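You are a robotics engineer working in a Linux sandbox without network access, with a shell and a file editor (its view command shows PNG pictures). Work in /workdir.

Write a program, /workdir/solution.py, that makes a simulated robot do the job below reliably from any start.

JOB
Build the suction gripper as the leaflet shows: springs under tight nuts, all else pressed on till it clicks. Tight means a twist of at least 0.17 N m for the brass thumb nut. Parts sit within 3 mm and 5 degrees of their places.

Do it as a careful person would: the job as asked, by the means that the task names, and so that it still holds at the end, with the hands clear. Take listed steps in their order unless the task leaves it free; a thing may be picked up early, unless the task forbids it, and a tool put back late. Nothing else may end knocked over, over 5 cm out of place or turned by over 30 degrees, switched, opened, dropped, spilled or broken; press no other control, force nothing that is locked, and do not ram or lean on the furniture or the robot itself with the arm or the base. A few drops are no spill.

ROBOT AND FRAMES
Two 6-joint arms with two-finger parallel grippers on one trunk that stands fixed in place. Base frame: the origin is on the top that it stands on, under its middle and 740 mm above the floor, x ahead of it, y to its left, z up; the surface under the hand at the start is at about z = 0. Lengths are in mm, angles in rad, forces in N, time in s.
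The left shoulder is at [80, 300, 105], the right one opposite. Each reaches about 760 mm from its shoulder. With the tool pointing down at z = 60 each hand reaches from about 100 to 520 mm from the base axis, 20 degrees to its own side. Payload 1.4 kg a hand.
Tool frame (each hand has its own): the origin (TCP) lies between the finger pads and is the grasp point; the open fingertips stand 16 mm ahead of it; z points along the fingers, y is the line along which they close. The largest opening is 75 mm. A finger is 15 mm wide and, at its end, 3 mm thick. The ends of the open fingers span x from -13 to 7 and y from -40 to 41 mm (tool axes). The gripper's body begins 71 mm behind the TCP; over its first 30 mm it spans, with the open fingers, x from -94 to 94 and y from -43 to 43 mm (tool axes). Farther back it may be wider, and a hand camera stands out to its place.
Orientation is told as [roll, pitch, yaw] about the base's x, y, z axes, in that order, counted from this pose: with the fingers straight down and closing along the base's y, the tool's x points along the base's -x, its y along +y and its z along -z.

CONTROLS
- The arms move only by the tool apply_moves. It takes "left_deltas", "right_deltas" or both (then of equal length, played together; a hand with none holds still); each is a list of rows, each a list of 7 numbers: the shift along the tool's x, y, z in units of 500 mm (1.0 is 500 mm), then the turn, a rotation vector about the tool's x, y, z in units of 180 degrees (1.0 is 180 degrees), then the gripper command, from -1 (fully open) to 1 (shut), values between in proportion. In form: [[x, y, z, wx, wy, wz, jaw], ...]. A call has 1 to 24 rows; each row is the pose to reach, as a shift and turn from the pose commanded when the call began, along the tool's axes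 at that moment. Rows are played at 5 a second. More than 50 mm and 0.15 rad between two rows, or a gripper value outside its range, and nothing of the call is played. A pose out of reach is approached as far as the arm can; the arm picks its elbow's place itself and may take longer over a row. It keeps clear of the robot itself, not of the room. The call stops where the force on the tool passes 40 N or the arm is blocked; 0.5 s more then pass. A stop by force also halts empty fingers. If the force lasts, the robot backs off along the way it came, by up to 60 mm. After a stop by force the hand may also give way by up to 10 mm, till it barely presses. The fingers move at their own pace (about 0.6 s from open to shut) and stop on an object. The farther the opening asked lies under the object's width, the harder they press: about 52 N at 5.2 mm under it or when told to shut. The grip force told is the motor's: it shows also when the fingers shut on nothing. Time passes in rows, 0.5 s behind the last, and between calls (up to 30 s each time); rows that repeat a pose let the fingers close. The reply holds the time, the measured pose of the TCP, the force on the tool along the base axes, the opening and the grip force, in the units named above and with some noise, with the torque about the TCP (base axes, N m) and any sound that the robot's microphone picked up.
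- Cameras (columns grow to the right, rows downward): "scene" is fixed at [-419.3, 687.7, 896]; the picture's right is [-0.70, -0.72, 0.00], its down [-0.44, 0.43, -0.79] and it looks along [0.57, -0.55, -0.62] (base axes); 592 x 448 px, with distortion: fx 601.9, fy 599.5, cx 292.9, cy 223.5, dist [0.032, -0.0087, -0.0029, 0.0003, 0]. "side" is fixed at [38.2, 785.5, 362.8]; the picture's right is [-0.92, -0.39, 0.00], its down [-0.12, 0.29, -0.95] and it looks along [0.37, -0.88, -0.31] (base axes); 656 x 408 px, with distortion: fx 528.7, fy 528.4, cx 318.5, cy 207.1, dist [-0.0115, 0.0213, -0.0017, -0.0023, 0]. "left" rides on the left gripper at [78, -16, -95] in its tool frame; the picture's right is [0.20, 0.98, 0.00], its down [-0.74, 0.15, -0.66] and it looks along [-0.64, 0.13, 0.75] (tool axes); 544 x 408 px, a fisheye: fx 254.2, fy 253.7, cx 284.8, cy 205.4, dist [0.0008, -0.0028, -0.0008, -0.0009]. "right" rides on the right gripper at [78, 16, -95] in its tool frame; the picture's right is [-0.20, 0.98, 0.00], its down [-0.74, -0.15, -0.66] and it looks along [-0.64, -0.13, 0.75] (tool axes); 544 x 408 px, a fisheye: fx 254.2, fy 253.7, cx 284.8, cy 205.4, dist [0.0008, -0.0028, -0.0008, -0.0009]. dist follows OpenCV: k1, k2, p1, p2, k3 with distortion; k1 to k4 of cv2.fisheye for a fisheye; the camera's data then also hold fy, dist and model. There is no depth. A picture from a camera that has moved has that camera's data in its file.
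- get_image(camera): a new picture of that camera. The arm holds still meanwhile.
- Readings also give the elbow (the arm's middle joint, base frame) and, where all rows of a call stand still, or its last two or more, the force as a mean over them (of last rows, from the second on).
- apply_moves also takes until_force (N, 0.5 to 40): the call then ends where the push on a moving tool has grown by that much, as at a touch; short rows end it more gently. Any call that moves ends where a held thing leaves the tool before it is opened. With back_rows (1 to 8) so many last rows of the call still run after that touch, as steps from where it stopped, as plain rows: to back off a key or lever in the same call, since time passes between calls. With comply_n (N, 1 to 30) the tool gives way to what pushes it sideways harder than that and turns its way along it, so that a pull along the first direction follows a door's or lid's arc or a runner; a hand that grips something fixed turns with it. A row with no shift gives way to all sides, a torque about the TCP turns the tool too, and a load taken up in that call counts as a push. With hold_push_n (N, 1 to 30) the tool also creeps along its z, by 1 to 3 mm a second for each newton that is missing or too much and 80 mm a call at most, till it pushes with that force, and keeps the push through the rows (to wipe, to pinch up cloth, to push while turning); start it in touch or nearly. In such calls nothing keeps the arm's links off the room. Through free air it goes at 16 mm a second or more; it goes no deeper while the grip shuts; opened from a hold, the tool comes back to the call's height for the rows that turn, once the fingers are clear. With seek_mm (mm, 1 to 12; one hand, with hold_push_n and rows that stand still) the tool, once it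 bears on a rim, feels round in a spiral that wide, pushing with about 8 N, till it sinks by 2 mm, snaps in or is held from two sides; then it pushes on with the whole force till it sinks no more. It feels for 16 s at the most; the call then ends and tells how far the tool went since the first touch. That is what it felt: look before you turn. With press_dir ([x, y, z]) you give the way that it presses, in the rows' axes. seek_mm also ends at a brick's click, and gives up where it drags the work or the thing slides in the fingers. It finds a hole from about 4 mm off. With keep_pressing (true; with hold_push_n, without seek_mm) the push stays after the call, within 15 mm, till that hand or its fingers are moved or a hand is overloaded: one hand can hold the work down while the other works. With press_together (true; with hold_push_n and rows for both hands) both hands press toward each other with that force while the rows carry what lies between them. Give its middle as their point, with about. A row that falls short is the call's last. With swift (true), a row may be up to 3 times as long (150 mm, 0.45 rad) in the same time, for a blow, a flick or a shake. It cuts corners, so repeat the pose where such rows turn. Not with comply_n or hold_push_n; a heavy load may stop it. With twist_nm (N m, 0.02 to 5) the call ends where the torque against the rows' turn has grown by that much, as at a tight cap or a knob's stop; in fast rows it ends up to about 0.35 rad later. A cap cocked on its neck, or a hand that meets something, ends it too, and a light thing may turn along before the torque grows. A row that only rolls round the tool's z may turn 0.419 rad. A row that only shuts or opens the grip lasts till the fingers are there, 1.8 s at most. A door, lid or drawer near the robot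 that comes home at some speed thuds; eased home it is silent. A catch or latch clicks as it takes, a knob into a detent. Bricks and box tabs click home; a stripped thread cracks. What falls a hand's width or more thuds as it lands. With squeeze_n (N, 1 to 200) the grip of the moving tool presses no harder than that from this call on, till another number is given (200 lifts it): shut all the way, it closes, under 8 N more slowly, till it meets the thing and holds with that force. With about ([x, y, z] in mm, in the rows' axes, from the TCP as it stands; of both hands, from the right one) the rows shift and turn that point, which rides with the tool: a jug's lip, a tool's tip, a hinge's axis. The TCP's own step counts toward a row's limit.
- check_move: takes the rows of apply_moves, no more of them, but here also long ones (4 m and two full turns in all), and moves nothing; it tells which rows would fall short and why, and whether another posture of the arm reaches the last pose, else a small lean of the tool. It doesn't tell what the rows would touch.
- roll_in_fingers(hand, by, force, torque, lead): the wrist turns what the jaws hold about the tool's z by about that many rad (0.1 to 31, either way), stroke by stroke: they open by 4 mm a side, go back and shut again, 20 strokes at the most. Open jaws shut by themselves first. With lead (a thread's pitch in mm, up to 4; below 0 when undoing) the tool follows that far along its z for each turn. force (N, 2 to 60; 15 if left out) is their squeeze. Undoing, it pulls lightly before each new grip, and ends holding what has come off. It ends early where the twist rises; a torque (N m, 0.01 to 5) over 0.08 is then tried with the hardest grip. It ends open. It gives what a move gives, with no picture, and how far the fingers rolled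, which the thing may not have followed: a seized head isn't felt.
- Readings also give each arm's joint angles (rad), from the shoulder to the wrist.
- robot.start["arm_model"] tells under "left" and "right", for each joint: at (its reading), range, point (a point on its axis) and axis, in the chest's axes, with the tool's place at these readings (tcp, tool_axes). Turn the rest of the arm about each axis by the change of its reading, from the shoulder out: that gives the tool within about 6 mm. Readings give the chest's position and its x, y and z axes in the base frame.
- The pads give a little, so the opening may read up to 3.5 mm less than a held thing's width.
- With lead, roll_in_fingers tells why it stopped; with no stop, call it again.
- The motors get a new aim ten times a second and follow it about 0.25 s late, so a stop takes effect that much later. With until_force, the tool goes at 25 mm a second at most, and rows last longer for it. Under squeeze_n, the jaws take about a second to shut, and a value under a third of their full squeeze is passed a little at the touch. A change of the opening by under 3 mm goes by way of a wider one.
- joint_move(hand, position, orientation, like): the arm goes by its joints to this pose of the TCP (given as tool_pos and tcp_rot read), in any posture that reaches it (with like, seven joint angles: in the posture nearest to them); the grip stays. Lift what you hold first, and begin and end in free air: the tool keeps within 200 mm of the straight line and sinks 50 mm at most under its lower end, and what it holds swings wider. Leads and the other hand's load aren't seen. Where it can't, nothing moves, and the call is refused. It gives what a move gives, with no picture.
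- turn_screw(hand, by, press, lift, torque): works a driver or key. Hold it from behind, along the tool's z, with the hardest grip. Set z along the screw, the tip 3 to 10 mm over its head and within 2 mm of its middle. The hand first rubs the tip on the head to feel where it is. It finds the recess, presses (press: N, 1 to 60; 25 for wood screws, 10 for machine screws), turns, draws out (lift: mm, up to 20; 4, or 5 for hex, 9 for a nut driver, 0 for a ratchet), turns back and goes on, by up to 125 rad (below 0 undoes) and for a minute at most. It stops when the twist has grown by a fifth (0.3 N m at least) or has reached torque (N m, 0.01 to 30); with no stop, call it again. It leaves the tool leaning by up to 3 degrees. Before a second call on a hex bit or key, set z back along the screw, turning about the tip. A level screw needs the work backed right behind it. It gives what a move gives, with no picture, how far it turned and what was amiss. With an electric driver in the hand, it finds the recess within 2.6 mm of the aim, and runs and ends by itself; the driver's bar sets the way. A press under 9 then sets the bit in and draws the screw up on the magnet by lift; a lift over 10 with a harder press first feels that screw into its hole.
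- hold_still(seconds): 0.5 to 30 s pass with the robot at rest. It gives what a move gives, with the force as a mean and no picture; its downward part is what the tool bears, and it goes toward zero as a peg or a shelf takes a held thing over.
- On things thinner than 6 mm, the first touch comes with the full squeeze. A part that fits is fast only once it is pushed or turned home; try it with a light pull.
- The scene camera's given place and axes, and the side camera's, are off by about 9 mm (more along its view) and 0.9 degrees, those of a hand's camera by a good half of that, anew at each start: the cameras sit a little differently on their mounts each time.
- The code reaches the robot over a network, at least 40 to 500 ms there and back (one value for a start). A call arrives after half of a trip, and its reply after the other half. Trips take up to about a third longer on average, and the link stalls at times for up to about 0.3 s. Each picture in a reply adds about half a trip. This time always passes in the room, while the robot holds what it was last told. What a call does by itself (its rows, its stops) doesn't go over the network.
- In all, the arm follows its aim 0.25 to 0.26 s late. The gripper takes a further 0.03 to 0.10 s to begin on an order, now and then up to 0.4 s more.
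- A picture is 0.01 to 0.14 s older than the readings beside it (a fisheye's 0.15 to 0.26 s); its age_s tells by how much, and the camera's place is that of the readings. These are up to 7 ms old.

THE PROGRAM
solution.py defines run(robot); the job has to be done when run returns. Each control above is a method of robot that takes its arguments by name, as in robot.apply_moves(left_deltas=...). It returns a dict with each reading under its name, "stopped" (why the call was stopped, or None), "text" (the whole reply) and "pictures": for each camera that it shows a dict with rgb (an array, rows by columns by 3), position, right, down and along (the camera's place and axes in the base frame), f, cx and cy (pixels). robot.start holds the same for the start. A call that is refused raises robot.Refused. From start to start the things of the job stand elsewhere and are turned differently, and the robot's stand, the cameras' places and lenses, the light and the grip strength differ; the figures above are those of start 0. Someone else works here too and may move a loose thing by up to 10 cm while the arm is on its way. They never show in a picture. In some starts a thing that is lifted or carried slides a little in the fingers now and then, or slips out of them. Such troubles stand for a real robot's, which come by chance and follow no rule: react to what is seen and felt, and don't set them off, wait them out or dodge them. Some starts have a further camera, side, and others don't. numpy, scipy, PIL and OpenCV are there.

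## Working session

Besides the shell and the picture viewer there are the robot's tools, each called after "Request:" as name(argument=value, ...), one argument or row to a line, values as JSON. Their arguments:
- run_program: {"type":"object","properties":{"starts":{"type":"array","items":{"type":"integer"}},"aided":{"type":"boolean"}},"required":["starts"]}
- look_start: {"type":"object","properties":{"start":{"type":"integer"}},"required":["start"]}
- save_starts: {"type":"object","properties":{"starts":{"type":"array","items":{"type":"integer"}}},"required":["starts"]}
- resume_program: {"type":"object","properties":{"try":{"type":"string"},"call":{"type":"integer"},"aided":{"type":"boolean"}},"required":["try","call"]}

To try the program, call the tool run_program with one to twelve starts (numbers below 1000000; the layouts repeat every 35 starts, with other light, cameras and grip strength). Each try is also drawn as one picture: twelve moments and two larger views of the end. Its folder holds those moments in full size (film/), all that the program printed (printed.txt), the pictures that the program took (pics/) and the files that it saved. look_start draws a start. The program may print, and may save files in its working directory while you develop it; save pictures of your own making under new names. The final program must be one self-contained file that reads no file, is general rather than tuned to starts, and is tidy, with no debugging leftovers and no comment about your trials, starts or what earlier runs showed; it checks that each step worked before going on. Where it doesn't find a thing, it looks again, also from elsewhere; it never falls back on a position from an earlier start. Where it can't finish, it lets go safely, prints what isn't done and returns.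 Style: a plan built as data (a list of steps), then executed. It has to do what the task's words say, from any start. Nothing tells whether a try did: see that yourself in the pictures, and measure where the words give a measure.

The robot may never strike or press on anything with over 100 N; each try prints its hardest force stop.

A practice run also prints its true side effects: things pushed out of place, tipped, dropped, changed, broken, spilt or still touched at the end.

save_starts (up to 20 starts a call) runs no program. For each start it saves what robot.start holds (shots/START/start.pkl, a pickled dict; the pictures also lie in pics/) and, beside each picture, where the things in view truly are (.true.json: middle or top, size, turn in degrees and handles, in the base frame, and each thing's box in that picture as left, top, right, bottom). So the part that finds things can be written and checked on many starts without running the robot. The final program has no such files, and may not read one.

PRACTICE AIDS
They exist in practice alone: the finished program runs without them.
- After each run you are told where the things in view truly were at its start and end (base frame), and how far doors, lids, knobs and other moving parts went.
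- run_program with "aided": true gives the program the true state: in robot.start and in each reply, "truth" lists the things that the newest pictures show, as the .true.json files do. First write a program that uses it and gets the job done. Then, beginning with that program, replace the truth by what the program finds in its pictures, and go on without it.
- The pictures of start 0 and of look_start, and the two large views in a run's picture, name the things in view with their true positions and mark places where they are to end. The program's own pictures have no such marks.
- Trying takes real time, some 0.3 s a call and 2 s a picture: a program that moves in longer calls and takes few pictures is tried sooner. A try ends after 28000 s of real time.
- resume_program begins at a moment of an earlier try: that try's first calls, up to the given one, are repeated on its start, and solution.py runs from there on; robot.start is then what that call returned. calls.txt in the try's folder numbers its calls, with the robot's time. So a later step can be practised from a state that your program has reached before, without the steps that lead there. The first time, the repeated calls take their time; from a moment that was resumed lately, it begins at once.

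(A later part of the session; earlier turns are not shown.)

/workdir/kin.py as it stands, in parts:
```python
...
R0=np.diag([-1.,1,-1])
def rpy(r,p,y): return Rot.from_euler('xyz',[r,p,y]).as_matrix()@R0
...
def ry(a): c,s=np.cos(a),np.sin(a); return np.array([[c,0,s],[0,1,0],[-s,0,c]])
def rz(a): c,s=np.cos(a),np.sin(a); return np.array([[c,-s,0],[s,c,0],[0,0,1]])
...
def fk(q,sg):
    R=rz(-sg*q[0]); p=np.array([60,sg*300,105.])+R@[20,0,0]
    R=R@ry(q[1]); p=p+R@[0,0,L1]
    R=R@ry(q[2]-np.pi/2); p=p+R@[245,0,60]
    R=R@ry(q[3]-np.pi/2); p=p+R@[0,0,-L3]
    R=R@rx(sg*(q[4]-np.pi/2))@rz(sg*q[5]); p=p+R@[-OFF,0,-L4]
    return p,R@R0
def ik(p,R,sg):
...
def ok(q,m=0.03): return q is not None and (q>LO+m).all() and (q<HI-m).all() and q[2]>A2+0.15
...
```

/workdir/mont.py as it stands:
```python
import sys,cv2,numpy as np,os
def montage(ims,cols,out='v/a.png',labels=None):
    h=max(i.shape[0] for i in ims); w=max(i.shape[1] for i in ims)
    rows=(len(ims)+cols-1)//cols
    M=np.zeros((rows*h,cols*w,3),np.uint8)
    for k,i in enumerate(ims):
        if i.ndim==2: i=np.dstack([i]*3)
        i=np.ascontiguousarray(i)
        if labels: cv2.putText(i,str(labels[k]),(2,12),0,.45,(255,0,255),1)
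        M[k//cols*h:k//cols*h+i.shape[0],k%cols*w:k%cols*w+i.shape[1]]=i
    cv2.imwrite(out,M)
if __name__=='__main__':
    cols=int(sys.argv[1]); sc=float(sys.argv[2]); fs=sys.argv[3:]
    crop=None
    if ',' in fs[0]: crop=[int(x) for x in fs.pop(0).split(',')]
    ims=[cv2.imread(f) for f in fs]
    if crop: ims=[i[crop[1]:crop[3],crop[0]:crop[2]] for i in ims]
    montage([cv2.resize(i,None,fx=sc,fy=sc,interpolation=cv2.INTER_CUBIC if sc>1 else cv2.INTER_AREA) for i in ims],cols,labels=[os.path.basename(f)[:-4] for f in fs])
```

```bash
cd /workdir; sed '/^if __name__/,$d' kin.py > base0.py; cat >> base0.py <<'E'
import cv2, time, pickle
np.set_printoptions(precision=2,suppress=True,linewidth=200)
LOG=[]; MOVES=[]
class Arm:
    def __init__(s,robot,name):
        s.robot=robot; s.n=name; s.sg=1 if name=='left' else -1; s.jaw=-1.; s.take(robot.start if name+'_tool_pos' in robot.start else robot.hold_still(seconds=0.5)); s.cp=s.p.copy(); s.cR=s.R.copy()
    def take(s,r):
        s.r=r; s.p=np.array(r[s.n+'_tool_pos']); s.R=rpy(*r[s.n+'_tcp_rot']); s.F=np.array(r[s.n+'_contact_force']); s.gap=r[s.n+'_finger_gap']; s.q=np.array(r[s.n+'_joint angles'])[[0,1,3,4,5,6]]
    def show(s,tag=''):
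        r=s.r
        extra=[l for l in r['text'].split('\n') if not l.startswith(('t:','left_','right_','chest','left joints','right joints'))]
        qc=ik(s.cp,s.cR,s.sg)
        print(tag,s.n[0],r['t'],'p',s.p,'p-c',(s.p-s.cp).round(1),'dq',None if qc is None else ((s.q-qc)*1000).round().astype(int),'F',s.F,'M',r[s.n+'_moment'],'gap',s.gap,r[s.n+'_finger_force'],r['stopped'] or '',extra or '')
        MOVES.append(dict(arm=s.n,tag=tag,qc=qc,q=s.q,p=s.p,R=s.R,cp=s.cp,cR=s.cR,F=s.F,M=r[s.n+'_moment'],t=r['t'])); pickle.dump(MOVES,open('moves.pkl','wb'))
    def play(s,poses,jaw=None,**kw):
        if jaw is not None: s.jaw=jaw
        rows=[[float(x) for x in (*(s.cR.T@(p-s.cp)/500),*(Rot.from_matrix(s.cR.T@R).as_rotvec()/np.pi),s.jaw)] for p,R in poses]
        t=time.time()
        r=s.robot.apply_moves(**{s.n+'_deltas':rows},**kw)
        s.cp=poses[-1][0].copy(); s.cR=poses[-1][1].copy(); s.take(r); s.show('go%d %.1fs'%(len(rows),time.time()-t)); return r
    def go(s,p=None,R=None,jaw=None,step=40,hold=0,**kw):
        p=s.cp if p is None else np.array(p,float); R=s.cR if R is None else R
        if not ok(ik(p,R,s.sg)): print('UNREACHABLE',p,ik(p,R,s.sg)); return
        w=Rot.from_matrix(s.cR.T@R).as_rotvec()
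        n=int(max(1,np.ceil(np.linalg.norm(p-s.cp)/step),np.ceil(np.linalg.norm(w)/0.14)))
        poses=[(s.cp+(p-s.cp)*k/n,s.cR@Rot.from_rotvec(w*k/n).as_matrix()) for k in range(1,n+1)]
        return s.play(poses+[poses[-1]]*hold,jaw,**kw)
    def jgo(s,p,R,jaw=None,hold=0):
        q1=ik(p,R,s.sg); q0=ik(s.cp,s.cR,s.sg)
        if not ok(q1): print('UNREACHABLE',p,q1); return
        for n in range(1,60):
            P=[fk(q0+(q1-q0)*k/n,s.sg) for k in range(n+1)]
            if all(np.linalg.norm(a[0]-b[0])<45 and Rot.from_matrix(a[1].T@b[1]).magnitude()<.14 for a,b in zip(P,P[1:])): break
        P=P[1:]+[P[-1]]*hold
        while P: r=s.play(P[:24],jaw); P=P[24:]
        return r
    def pic(s,cam=None):
        r=s.robot.get_image(camera=cam or s.n)
        LOG.append(dict(arm=s.n,cam=cam or s.n,pic=r['pictures'][cam or s.n],r={k:v for k,v in s.r.items() if k!='pictures'},cp=s.cp,cR=s.cR,truth=r.get('truth'))); pickle.dump(LOG,open('log.pkl','wb'))
        s.ir=r
        return r['pictures'][cam or s.n]
    def pose(s,p,lean,spin):
        az=np.arctan2(p[1]-s.sg*300,p[0]-60)
        return np.array(p,float),rz(az)@ry(-lean)@rz(spin)@R0
E
cat base0.py > solution.py; cat >> solution.py <<'E'
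def run(robot):
    L=Arm(robot,'left'); A=Arm(robot,'right')
    for p,l,sp in [([400,-200,170],.3,0),([540,-130,140],.6,-.3),([540,-60,130],.6,-.4),([520,-100,220],.8,-.4),([400,-100,200],.4,0),
        ([300,-70,200],.2,-.7),([300,-70,150],0,-.7),([320,-70,115],0,-.7),([320,-10,115],0,-.7),([320,-130,115],0,-.6),([330,-100,115],0,0),([340,-100,115],0,.8),([370,-100,115],0,1.6),([370,-60,115],0,2),([340,-40,115],0,-1.4),([340,-20,115],0,-2),([230,-70,60],.5,-.9),([330,-200,110],.5,1.),([260,-260,110],0,0)]:
        A.jgo(*A.pose(p,l,sp),hold=1); A.pic()
    A.pic('scene'); A.pic('side')
E
```

```text
(no output)
```

Request:
run_program(
  starts=[0],
  aided=true,
)

```text
start 0: the program ran to its end; ended at 45 s after 41 calls; force stops 0; side effects: none; picture: runs/005_start0/film.png
truly, at the start (base frame, mm): spring middle [467.0, 189.0, 13.0], turned 146.0 degrees; spring middle [338.0, 86.0, 13.0], turned 8.0 degrees; spring middle [472.0, 150.0, 13.0], turned 6.0 degrees; spring middle [524.0, 244.0, 13.0], turned 174.0 degrees; vacuum ejector middle [267.0, 346.0, 16.0], turned -85.0 degrees; silencer middle [526.0, -48.0, 13.0], turned 155.0 degrees; box probe middle [413.0, -222.0, 26.0], turned 116.0 degrees; blanking cap middle [213.0, -235.0, 9.0], turned -144.0 degrees; blanking cap middle [486.0, -305.0, 9.0], turned -180.0 degrees; brass thumb nut middle [364.0, 246.0, 8.0], turned -115.0 degrees; suction cup middle [468.0, -153.0, 19.0], turned -72.0 degrees; brass thumb nut middle [205.0, -21.0, 8.0], turned 35.0 degrees; suction cup middle [383.0, -380.0, 19.0], turned 17.0 degrees; brass thumb nut middle [294.0, 170.0, 8.0], turned -174.0 degrees; suction cup middle [387.0, -509.0, 19.0], turned -13.0 degrees; brass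 thumb nut middle [529.0, 287.0, 8.0], turned 157.0 degrees
truly, at the end (base frame, mm): spring middle [467.0, 189.0, 13.0], turned 146.0 degrees; spring middle [338.0, 86.0, 13.0], turned 8.0 degrees; spring middle [472.0, 150.0, 13.0], turned 6.0 degrees; spring middle [524.0, 244.0, 13.0], turned 174.0 degrees; vacuum ejector middle [267.0, 346.0, 16.0], turned -85.0 degrees; silencer middle [526.0, -48.0, 13.0], turned 155.0 degrees; box probe middle [413.0, -222.0, 26.0], turned 116.0 degrees; blanking cap middle [213.0, -235.0, 9.0], turned -144.0 degrees; blanking cap middle [486.0, -305.0, 9.0], turned -180.0 degrees; brass thumb nut middle [364.0, 246.0, 8.0], turned -115.0 degrees; suction cup middle [468.0, -153.0, 19.0], turned -72.0 degrees; brass thumb nut middle [205.0, -21.0, 8.0], turned 35.0 degrees; suction cup middle [383.0, -380.0, 19.0], turned 17.0 degrees; brass thumb nut middle [294.0, 170.0, 8.0], turned -174.0 degrees; suction cup middle [387.0, -509.0, 19.0], turned -13.0 degrees; brass thumb nut middle [529.0, 287.0, 8.0], turned 157.0 degrees
 2 -10] F [-3.  -1.5 -1.2] M [0.01, -0.02, -0.01] gap 75.0 0.1  
go4 0.6s r 6.9 p [519.8 -99.6 215.5] p-c [-0.2  0.4 -4.5] dq [  6  10  -5  10  11 -10] F [1.3 0.9 2.1] M [0.01, 0.02, 0.01] gap 75.0 0.1  
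go6 0.6s r 9.0 p [403.4 -96.2 184.1] p-c [  3.4   3.8 -15.9] dq [ -5  31  20 -22 -19  17] F [ 0.8 -0.9 -0.6] M [0.01, -0.05, -0.05] gap 75.0 0.1  
go5 0.6s r 11.0 p [309.4 -65.1 198.6] p-c [ 9.4  4.9 -1.4] dq [ -7  34 -38  -5  -6 -24] F [1.6 2.  0.6] M [0.01, -0.03, 0.02] gap 75.0 0.0  
go3 0.5s r 12.5 p [306.1 -66.9 157. ] p-c [6.1 3.1 7. ] dq [-12  -7 -21 -12 -16 -12] F [-0.7  0.1  0. ] M [0.0, -0.04, 0.03] gap 75.0 0.0  
go2 0.4s r 13.8 p [315.6 -67.5 124.2] p-c [-4.4  2.5  9.2] dq [  6  -7 -26  30 -16 -10] F [0.  0.9 0.3] M [0.01, 0.03, 0.0] gap 75.0 0.2  
go3 0.5s r 15.4 p [318.6  -9.  118. ] p-c [-1.4  1.   3. ] dq [  0 -26  29 -25 -12 -10] F [-1.9 -1.6 -0.6] M [0.03, 0.0, 0.01] gap 75.0 0.0  
go4 0.5s r 17.1 p [ 317.7 -127.2  111.7] p-c [-2.3  2.8 -3.3] dq [  5  24 -11  17  -9  16] F [1.7 1.1 0.6] M [0.01, 0.03, 0.0] gap 75.0 0.0  
go6 0.7s r 19.3 p [ 329.5 -100.4  116. ] p-c [-0.5 -0.4  1. ] dq [ -6 -20  22 -20  -9  19] F [-1.6 -2.3 -0.2] M [0.0, -0.01, -0.02] gap 75.0 0.1  
go7 0.8s r 21.6 p [343.4 -98.9 116.7] p-c [3.4 1.1 1.7] dq [ -9  -4  -5 -13  -9  16] F [ 0.5 -0.2  0.9] M [0.05, -0.03, -0.03] gap 75.0 0.0  
go7 0.8s r 24.0 p [371.3 -96.9 110.8] p-c [ 1.3  3.1 -4.2] dq [ -1  20 -12  -4  -9  22] F [1.9 1.9 0.8] M [-0.01, -0.01, -0.01] gap 75.0 0.0  
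go5 0.6s r 26.0 p [368.7 -62.6 110.6] p-c [-1.3 -2.6 -4.4] dq [ -6  -3  18 -11 -11  17] F [-1.1 -0.8 -1.6] M [0.06, -0.02, 0.0] gap 75.0 0.1  
go24 1.8s r 31.7 p [334.5 -39.1 117.6] p-c [-5.5  0.9  2.6] dq [  8 -23  24 -17  -9 -43] F [-3.  -1.5 -1.4] M [0.03, -0.04, 0.01] gap 75.0 0.1  
go1 0.7s r 32.6 p [335.5 -37.9 117.5] p-c [-4.5  2.1  2.5] dq [  8 -23  22 -17  -9 -11] F [-1.3 -0.7 -0.3] M [0.04, 0.01, 0.04] gap 75.0 0.1  
go6 0.7s r 34.8 p [342.5 -20.9 108. ] p-c [ 2.5 -0.9 -7. ] dq [-12  29 -14   7 -11 -18] F [1.  0.4 0.3] M [0.05, 0.02, 0.0] gap 75.0 0.1  
go11 1.0s r 37.9 p [233.  -73.7  57.7] p-c [ 3.  -3.7 -2.3] dq [ -8  18 -16  23  18  15] F [1.1 1.3 0.3] M [-0.06, -0.02, -0.02] gap 75.0 0.1  
go12 1.2s r 41.3 p [ 321.1 -197.3   99.3] p-c [ -8.9   2.7 -10.7] dq [ 12  17  13  16 -17  21] F [-1.   0.2 -0.8] M [0.05, 0.01, 0.0] gap 75.0 0.0  
go11 1.1s r 44.5 p [ 260.2 -261.8  107.7] p-c [ 0.2 -1.8 -2.3] dq [  9  -9  15 -16  19 -12] F [-1.9  0.1 -0.4] M [-0.02, -0.01, -0.01] gap 75.0 0.1
```

```bash
cd /workdir; python3 mont.py 4 0.8 $(ls runs/005_start0/pics/*right.png | tail -n +2)
```

```text
(no output)
```

View /workdir/v/a.png

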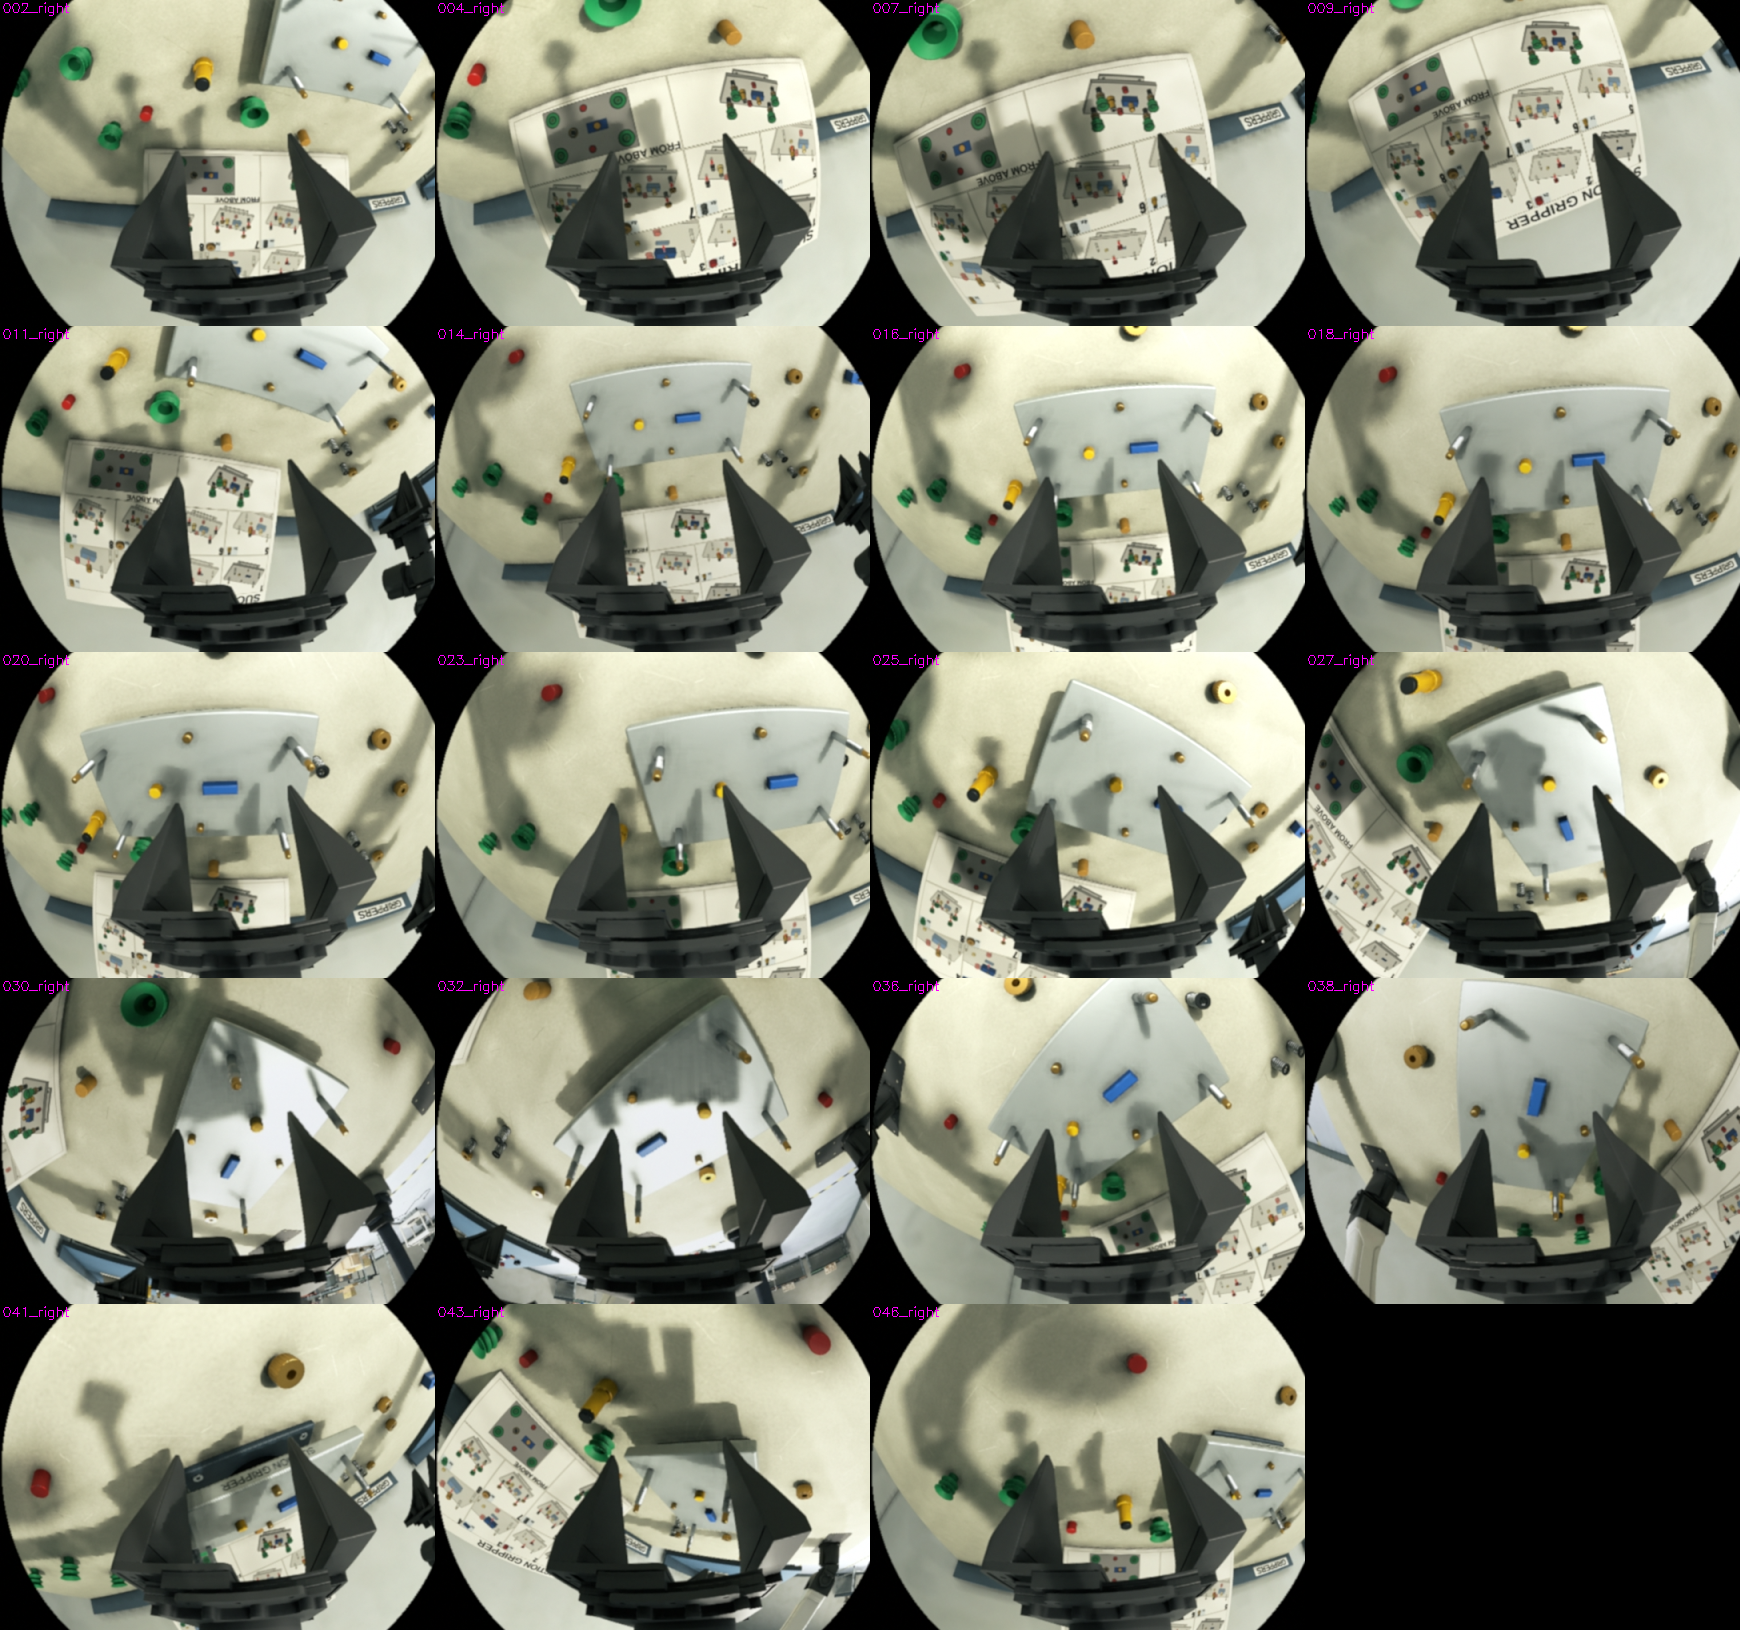

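```bash
cd /workdir; python3 -c "
import cv2,numpy as np
from mont import montage
P='runs/005_start0/pics/'
def c(f,b,s,rot=True):
    i=cv2.imread(f)[b[1]:b[3],b[0]:b[2]]
    i=cv2.resize(i,None,fx=s,fy=s,interpolation=cv2.INTER_LANCZOS4)
    return i[::-1,::-1] if rot else i
montage([c(P+'007_right.png',(20,60,420,330),2.2),c('runs/004_start0/pics/005_left.png',(70,60,400,340),2.2),c('runs/004_start0/pics/024_left.png',(10,20,250,290),2.6),c(P+'020_right.png',(70,50,450,280),2.3)],2)
"
```

```text
(no output)
```

View /workdir/v/a.png

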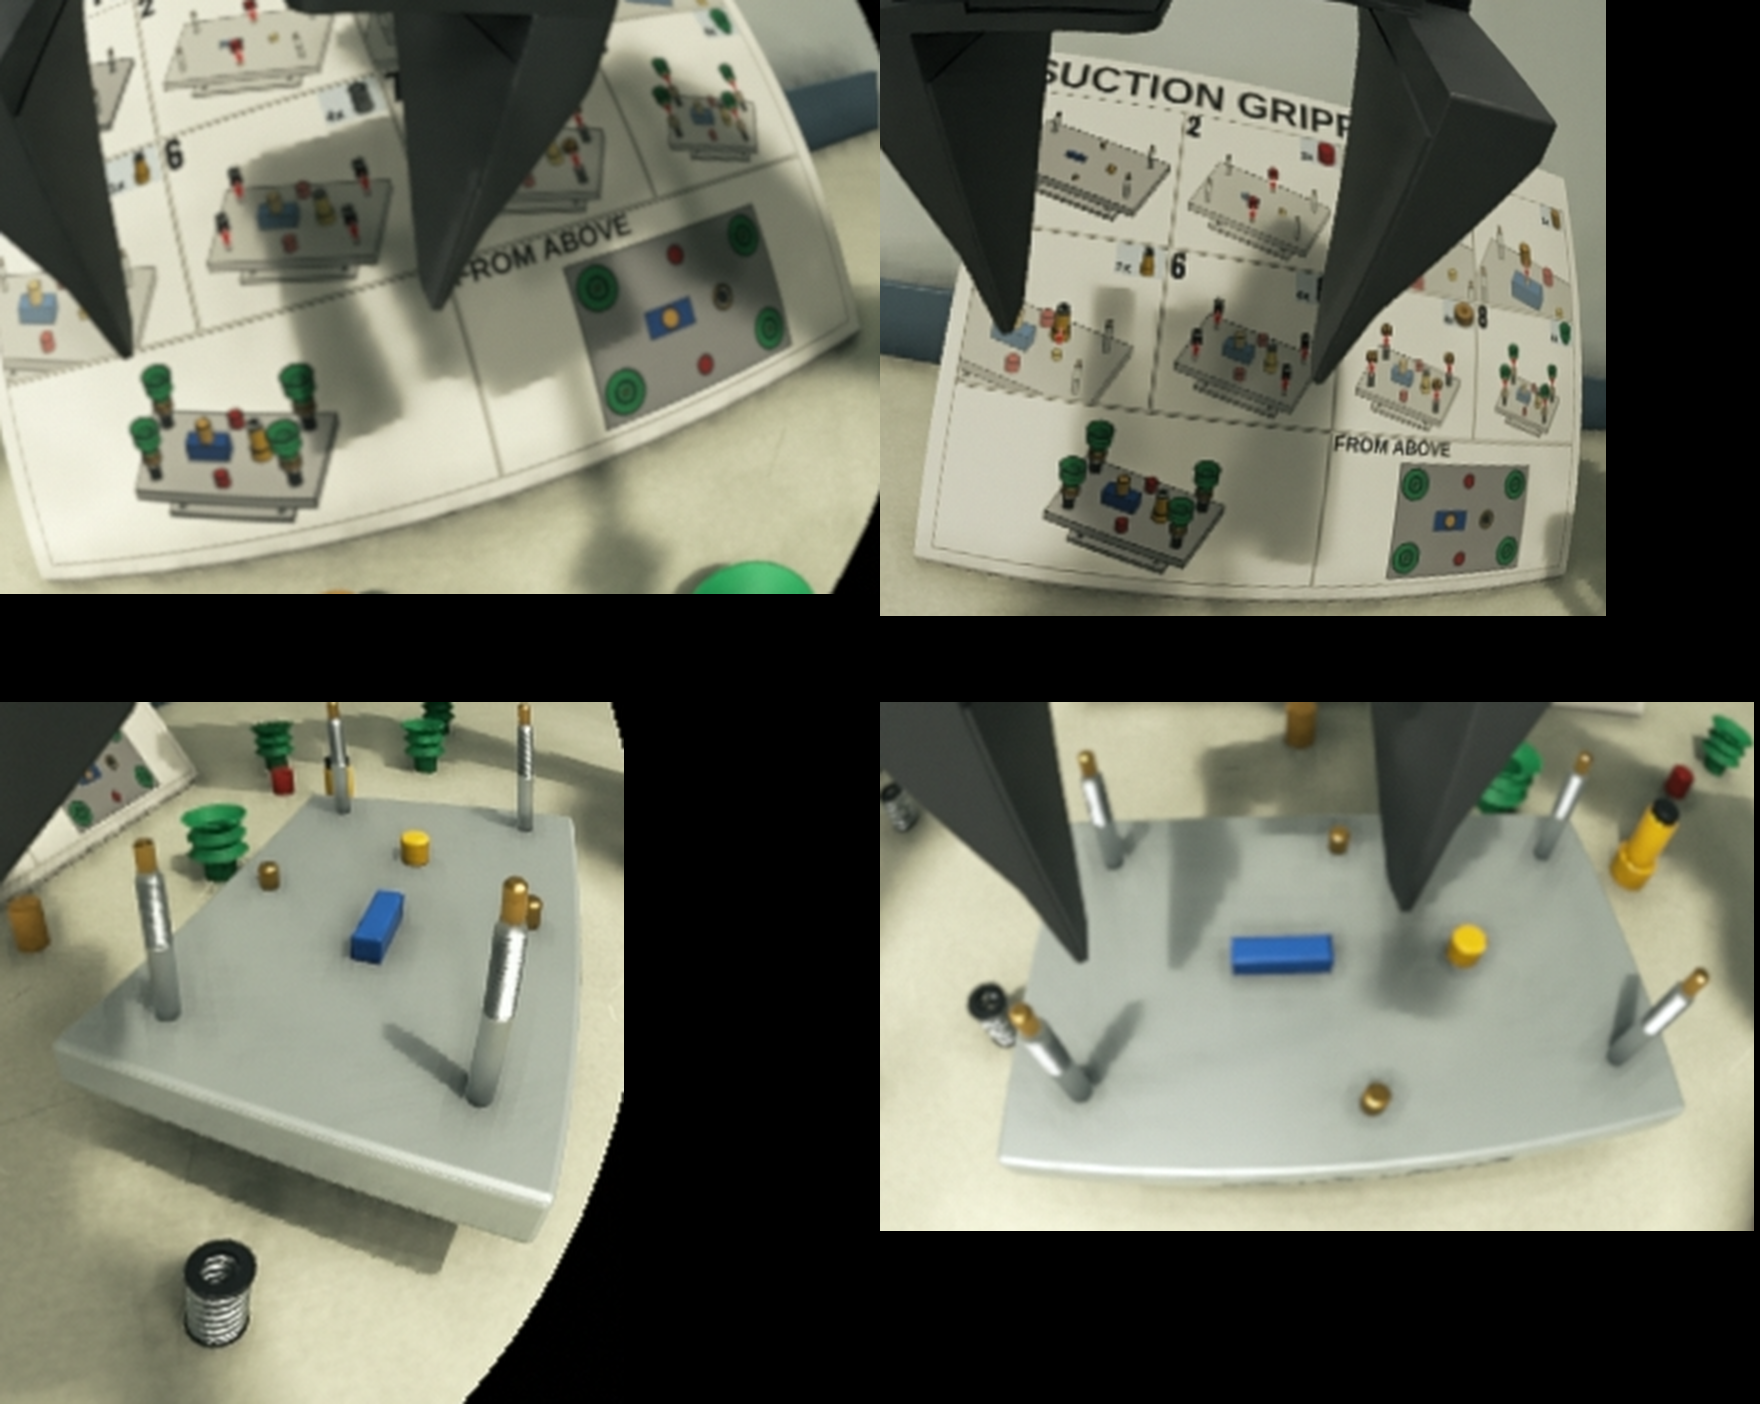

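```bash
cd /workdir; python3 mont.py 3 1.1 0,0,544,290 $(for i in 1 2 3 4 6 7 9 12 15 ; do echo shots/$i/pics/000_left.png; done)  $(for i in 2 7 11 13 21 30; do echo shots/$i/pics/000_right.png; done)
```

```text
(no output)
```

View /workdir/v/a.png

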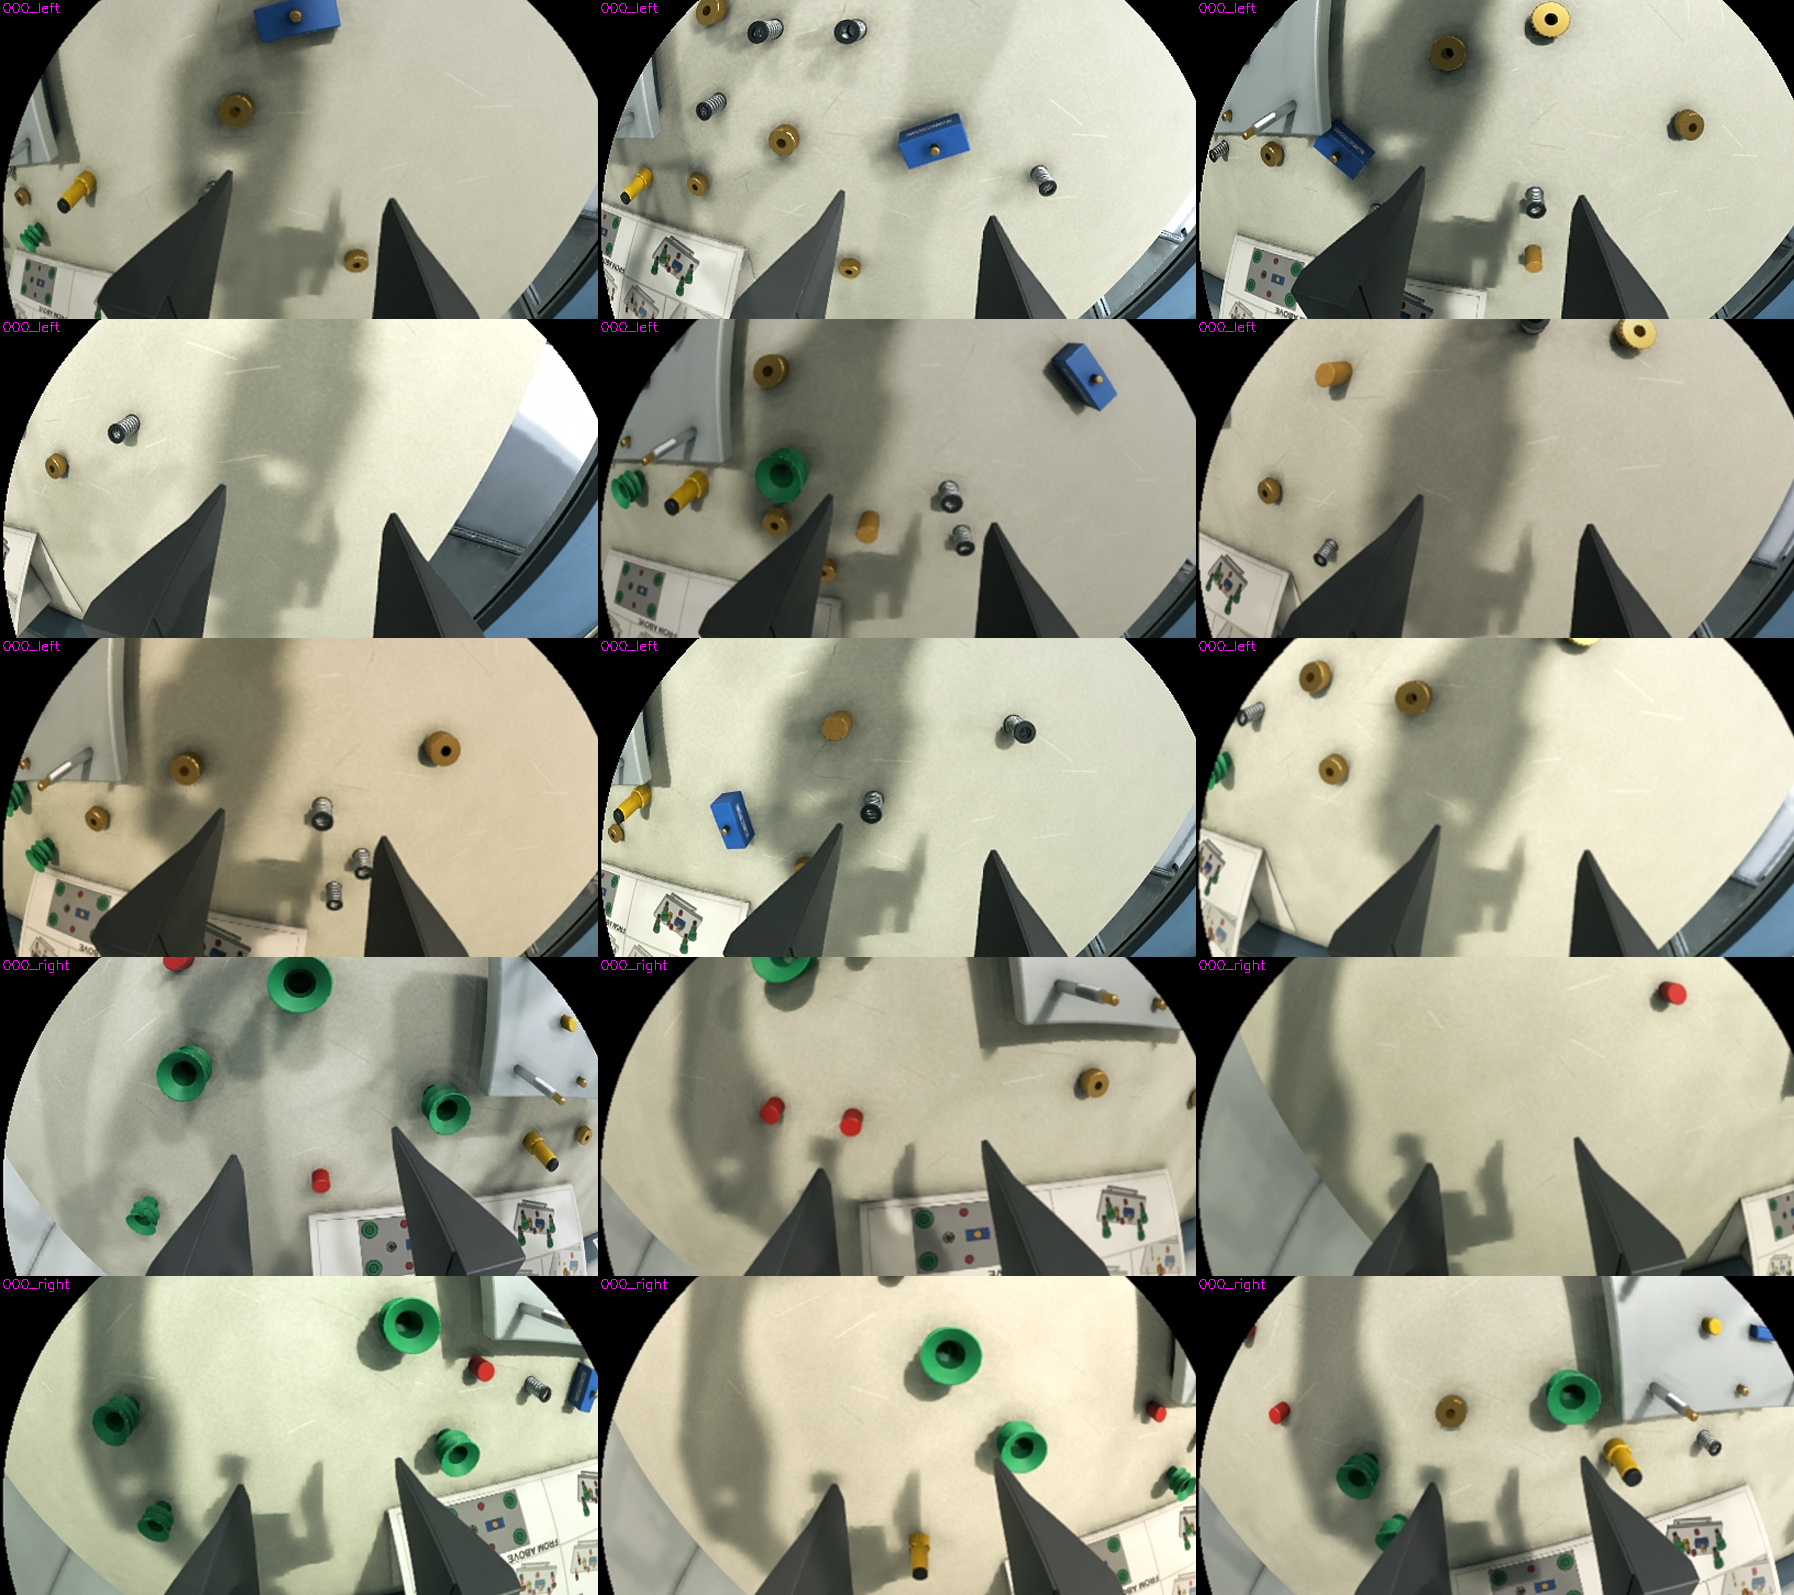

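```bash
cd /workdir; cat > vis0.py <<'E'
import numpy as np, cv2, pickle
from kin import *
class Cam:
    def __init__(s,pic):
        s.rgb=pic['rgb']; s.f=np.array([pic['f'],pic['fy']]); s.c=np.array([pic['cx'],pic['cy']]); s.k=np.array(pic['dist']); s.fish=pic['model']=='fisheye'
        s.p=np.array(pic['position'],float); R=np.array([pic['right'],pic['down'],pic['along']]).T
        u,_,v=np.linalg.svd(R); s.R=u@v
    def lens(s,X):
        if s.fish:
            r=np.hypot(X[...,0],X[...,1])+1e-9; t=np.arctan2(r,X[...,2]); t2=t*t; k=s.k
            d=t*(1+t2*(k[0]+t2*(k[1]+t2*(k[2]+t2*k[3]))))
            return X[...,:2]*(d/r)[...,None]*s.f+s.c
        x,y=X[...,0]/X[...,2],X[...,1]/X[...,2]; r=x*x+y*y; k=s.k; g=1+r*(k[0]+r*(k[1]+r*k[4]))
        return np.stack([x*g+2*k[2]*x*y+k[3]*(r+2*x*x),y*g+k[2]*(r+2*y*y)+2*k[3]*x*y],-1)*s.f+s.c
    def proj(s,P): return s.lens((np.asarray(P,float)-s.p)@s.R)
    def unlens(s,uv):
        m=(np.asarray(uv,float)-s.c)/s.f
        if s.fish:
            d=np.hypot(m[...,0],m[...,1])+1e-9; t=d.copy(); k=s.k
            for _ in range(5): t2=t*t; t=d/(1+t2*(k[0]+t2*(k[1]+t2*(k[2]+t2*k[3]))))
            return np.concatenate([m*(np.sin(t)/d)[...,None],np.cos(t)[...,None]],-1)
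        X=np.concatenate([m,np.ones(m.shape[:-1]+(1,))],-1)
        for _ in range(5): X[...,:2]+=(np.asarray(uv)-s.lens(X))/s.f
        return X/np.linalg.norm(X,axis=-1,keepdims=True)
    def onz(s,uv,z):
        d=s.unlens(uv)@s.R.T; return s.p+d*((z-s.p[2])/d[...,2])[...,None]
def chroma(rgb):
    a=rgb.astype(np.float32); v=a.max(2); m=(v>90)&(v<250); m[a.shape[0]//2:]=False
    w=np.median(a[m]/a[m].mean(1,keepdims=True),0); a=a/w
    r,g,b=a[...,0],a[...,1],a[...,2]; v=a.max(2)+15
    return dict(red=(r-1.5*g)/v*1.5,green=(g-r)/v,blue=np.minimum(b-r,2*(b-g))/v,yellow=np.minimum(r-b,2*(g-b))/v)
def blobs(m,th=0.33,amin=8):
    n,l,st,c=cv2.connectedComponentsWithStats((m>th).astype(np.uint8))
    out=[]
    for i in range(1,n):
        x,y,w,h,a=st[i]
        if a<amin or y==0 or x==0: continue
        pts=np.argwhere(l==i)[:,::-1].astype(np.float32); H=cv2.convexHull(pts); M=cv2.moments(H)
        if M['m00']>0: out.append((M['m10']/M['m00'],M['m01']/M['m00'],a))
    return np.array(out).reshape(-1,3)
E
cat > t1.py <<'E'
from vis0 import *
import lay
from scipy.optimize import least_squares
np.set_printoptions(precision=1,suppress=True,linewidth=200)
log=[e for e in pickle.load(open('runs/005_start0/log.pkl','rb')) if e['cam']=='right']
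log=log[5:16]+log[:1]+log[4:5]+[e for e in pickle.load(open('runs/004_start0/log.pkl','rb')) if e['cam']=='left'][6:9]
cams=[Cam(e['pic']) for e in log]
B=[{k:blobs(m) for k,m in chroma(c.rgb).items()} for c in cams]
for i in(1,3,5,9):
  for k in('blue','yellow'):
    for b in B[i][k]: print(i,k,b,cams[i].onz(b[:2],40),cams[i].onz(b[:2],90))
E
python3 t1.py
```

```text
1 blue [342.  151.6 491. ] [352.6 -13.6  40. ] [322.2 -24.7  90. ]
1 blue [344.9 290.1  32. ] [628.7  -1.4  40. ] [532.5 -15.3  90. ]
1 yellow [486.8  93.8 293. ] [293.1 152.7  40. ] [276.9 102.   90. ]
1 yellow [312.1 101.1  43. ] [298.  -38.5  40. ] [280.6 -43.6  90. ]
1 yellow [434.2 123.4  43. ] [328.5  85.6  40. ] [303.8  50.9  90. ]
1 yellow [510.7 144.3 175. ] [358.1 222.2  40. ] [326.4 154.9  90. ]
1 yellow [196.1 144.1  45. ] [ 320.9 -149.8   40. ] [ 298.  -128.5   90. ]
1 yellow [273.3 158.6 181. ] [350.7 -80.4  40. ] [320.7 -75.5  90. ]
1 yellow [178.9 207.3 478. ] [ 394.2 -199.4   40. ] [ 353.9 -166.2   90. ]
1 yellow [317.6 196.8  40. ] [406.1 -40.9  40. ] [363.  -45.5  90. ]
1 yellow [412.6 213.7  23. ] [455.4  83.2  40. ] [400.5  49.1  90. ]
1 yellow [491.9 222.5  97. ] [510.7 259.4  40. ] [442.6 183.3  90. ]
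1 yellow [317.9 249.3 197. ] [499.1 -44.8  40. ] [433.8 -48.4  90. ]
1 yellow [331.7 289.3  19. ] [618.4 -25.   40. ] [524.7 -33.4  90. ]
1 yellow [373.6 334.4  15. ] [938.  100.8  40. ] [768.1  62.4  90. ]
3 blue [274.7 169.6 734. ] [349.3 -17.8  40. ] [316.9 -14.8  90. ]
3 blue [296.1 315.4  40. ] [626.6  -6.1  40. ] [513.5  -6.5  90. ]
3 blue [194.  406.1  13. ] [ 4978.6 -1858.4    40. ] [ 3598.8 -1319.7    90. ]
3 yellow [475.7 108.4 457. ] [290.7 155.3  40. ] [275.3 107.9  90. ]
3 yellow [234.  106.8  91. ] [293.7 -42.4  40. ] [277.4 -32.3  90. ]
3 yellow [386.5 141.2 101. ] [326.3  72.3  40. ] [300.5  49.   90. ]
3 yellow [ 94.9 157.8  63. ] [ 317.4 -182.5   40. ] [ 294.2 -131.6   90. ]
3 yellow [500.6 170.2 258. ] [354.5 222.8  40. ] [320.5 155.8  90. ]
3 yellow [194.5 173.4 250. ] [347.1 -85.3  40. ] [315.3 -62.7  90. ]
3 yellow [118.1 215.  584. ] [ 388.9 -190.8   40. ] [ 344.9 -137.5   90. ]
3 yellow [249.9 219.7  60. ] [403.8 -45.7  40. ] [355.5 -34.6  90. ]
3 yellow [143.6 252.9  34. ] [ 452.9 -188.    40. ] [ 390.3 -135.5   90. ]
3 yellow [358.8 252.5  41. ] [465.6  68.6  40. ] [399.3  46.5  90. ]
3 yellow [471.6 253.9 130. ] [503.3 257.9  40. ] [426.  180.6  90. ]
3 yellow [266.3 271.1 255. ] [491.1 -39.3  40. ] [417.3 -30.1  90. ]
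3 yellow [282.5 313.3  19. ] [615.4 -27.3  40. ] [505.5 -21.6  90. ]
3 yellow [174.4 379.9  23. ] [1520.1 -629.9   40. ] [1146.9 -448.8   90. ]
3 yellow [145.9 398.1  12. ] [ 6310.4 -3670.7    40. ] [ 4543.  -2604.6    90. ]
5 blue [358.4 190.7  46. ] [352.3 -18.8  40. ] [323.7 -53.   90. ]
5 blue [388.  195.3  16. ] [345.   10.9  40. ] [318.5 -32.   90. ]
5 blue [534.7 221.9 198. ] [273.2 301.2  40. ] [267.9 172.4  90. ]
5 blue [138.9 278.6  30. ] [ 609.  -210.4   40. ] [ 504.4 -187.8   90. ]
5 blue [149.1 282.5  31. ] [ 610.9 -194.    40. ] [ 505.7 -176.3   90. ]
5 blue [527.6 301.3 766. ] [475.3 880.7  40. ] [410.2 580.4  90. ]
5 blue [272.  318.1  34. ] [633.6  10.4  40. ] [521.7 -32.4  90. ]
5 blue [462.6 342.5 310. ] [788.8 870.7  40. ] [631.  573.4  90. ]
5 blue [147.2 397.4 105. ] [12853.2 -1065.2    40. ] [9126.1 -789.7   90. ]
5 yellow [434.5  47.8 163. ] [218.1 -34.7  40. ] [229.1 -64.2  90. ]
5 yellow [446.5  51.   46. ] [213.7 -24.8  40. ] [226.  -57.2  90. ]
5 yellow [267.8 104.7  91. ] [ 312.8 -119.4   40. ] [ 295.8 -123.8   90. ]
5 yellow [386.3 132.   75. ] [294.1 -30.3  40. ] [282.6 -61.   90. ]
5 yellow [142.4 160.9 768. ] [ 393.9 -203.4   40. ] [ 352.9 -182.9   90. ]
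5 yellow [306.9 166.2 252. ] [348.2 -72.1  40. ] [320.8 -90.4  90. ]
5 yellow [488.1 197.3 224. ] [292.5 135.4  40. ] [281.5  55.7  90. ]
5 yellow [475.9 213.5  36. ] [317.7 140.3  40. ] [299.3  59.1  90. ]
5 yellow [318.5 225.4  47. ] [404.6 -30.8  40. ] [360.5 -61.4  90. ]
5 yellow [477.6 243.7 129. ] [354.5 204.3  40. ] [325.2 104.2  90. ]
5 yellow [266.  269.3 255. ] [495.6 -51.1  40. ] [424.6 -75.7  90. ]
5 yellow [259.5 312.9  24. ] [621.3 -16.   40. ] [513.  -50.9  90. ]
5 yellow [125.5 361.7  41. ] [1628.  -373.7   40. ] [1221.9 -302.9   90. ]
5 yellow [ 84.6 375.9  23. ] [13976.5 -4428.5    40. ] [ 9917. -3158.    90.]
9 blue [312.4 135.3 829. ] [351.5 -24.2  40. ] [331.1 -11.6  90. ]
9 blue [338.1 315.4  18. ] [ 606.4 -207.2   40. ] [ 512.1 -141.5   90. ]
9 blue [329.9 318.7  16. ] [ 604.9 -223.6   40. ] [ 511.  -153.2   90. ]
9 blue [393.8 404.2  86. ] [ 6607.3 -3056.5    40. ] [ 4772.6 -2164.5    90. ]
9 yellow [352.3  25.   82. ] [312.9  52.3  40. ] [303.8  42.8  90. ]
9 yellow [232.2 112.8  85. ] [295.9 -48.7  40. ] [291.7 -29.   90. ]
9 yellow [445.  156.8  76. ] [451.1  48.1  40. ] [401.8  39.7  90. ]
9 yellow [253.2 188.1 243. ] [349.  -91.8  40. ] [329.3 -59.6  90. ]
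9 yellow [332.3 195.9  71. ] [406.1 -52.8  40. ] [369.9 -31.9  90. ]
9 yellow [158.8 228.1  50. ] [ 303.4 -199.6   40. ] [ 297.  -136.1   90. ]
9 yellow [238.2 261.3 321. ] [ 398.3 -185.4   40. ] [ 364.4 -126.    90. ]
9 yellow [254.7 281.9  40. ] [ 438.6 -207.9   40. ] [ 393. -142.   90.]
9 yellow [501.7 301.3  37. ] [1018.5   38.1   40. ] [804.7  32.7  90. ]
9 yellow [485.1 339.5  14. ] [1535.2  -85.1   40. ] [1171.5  -54.8   90. ]
```

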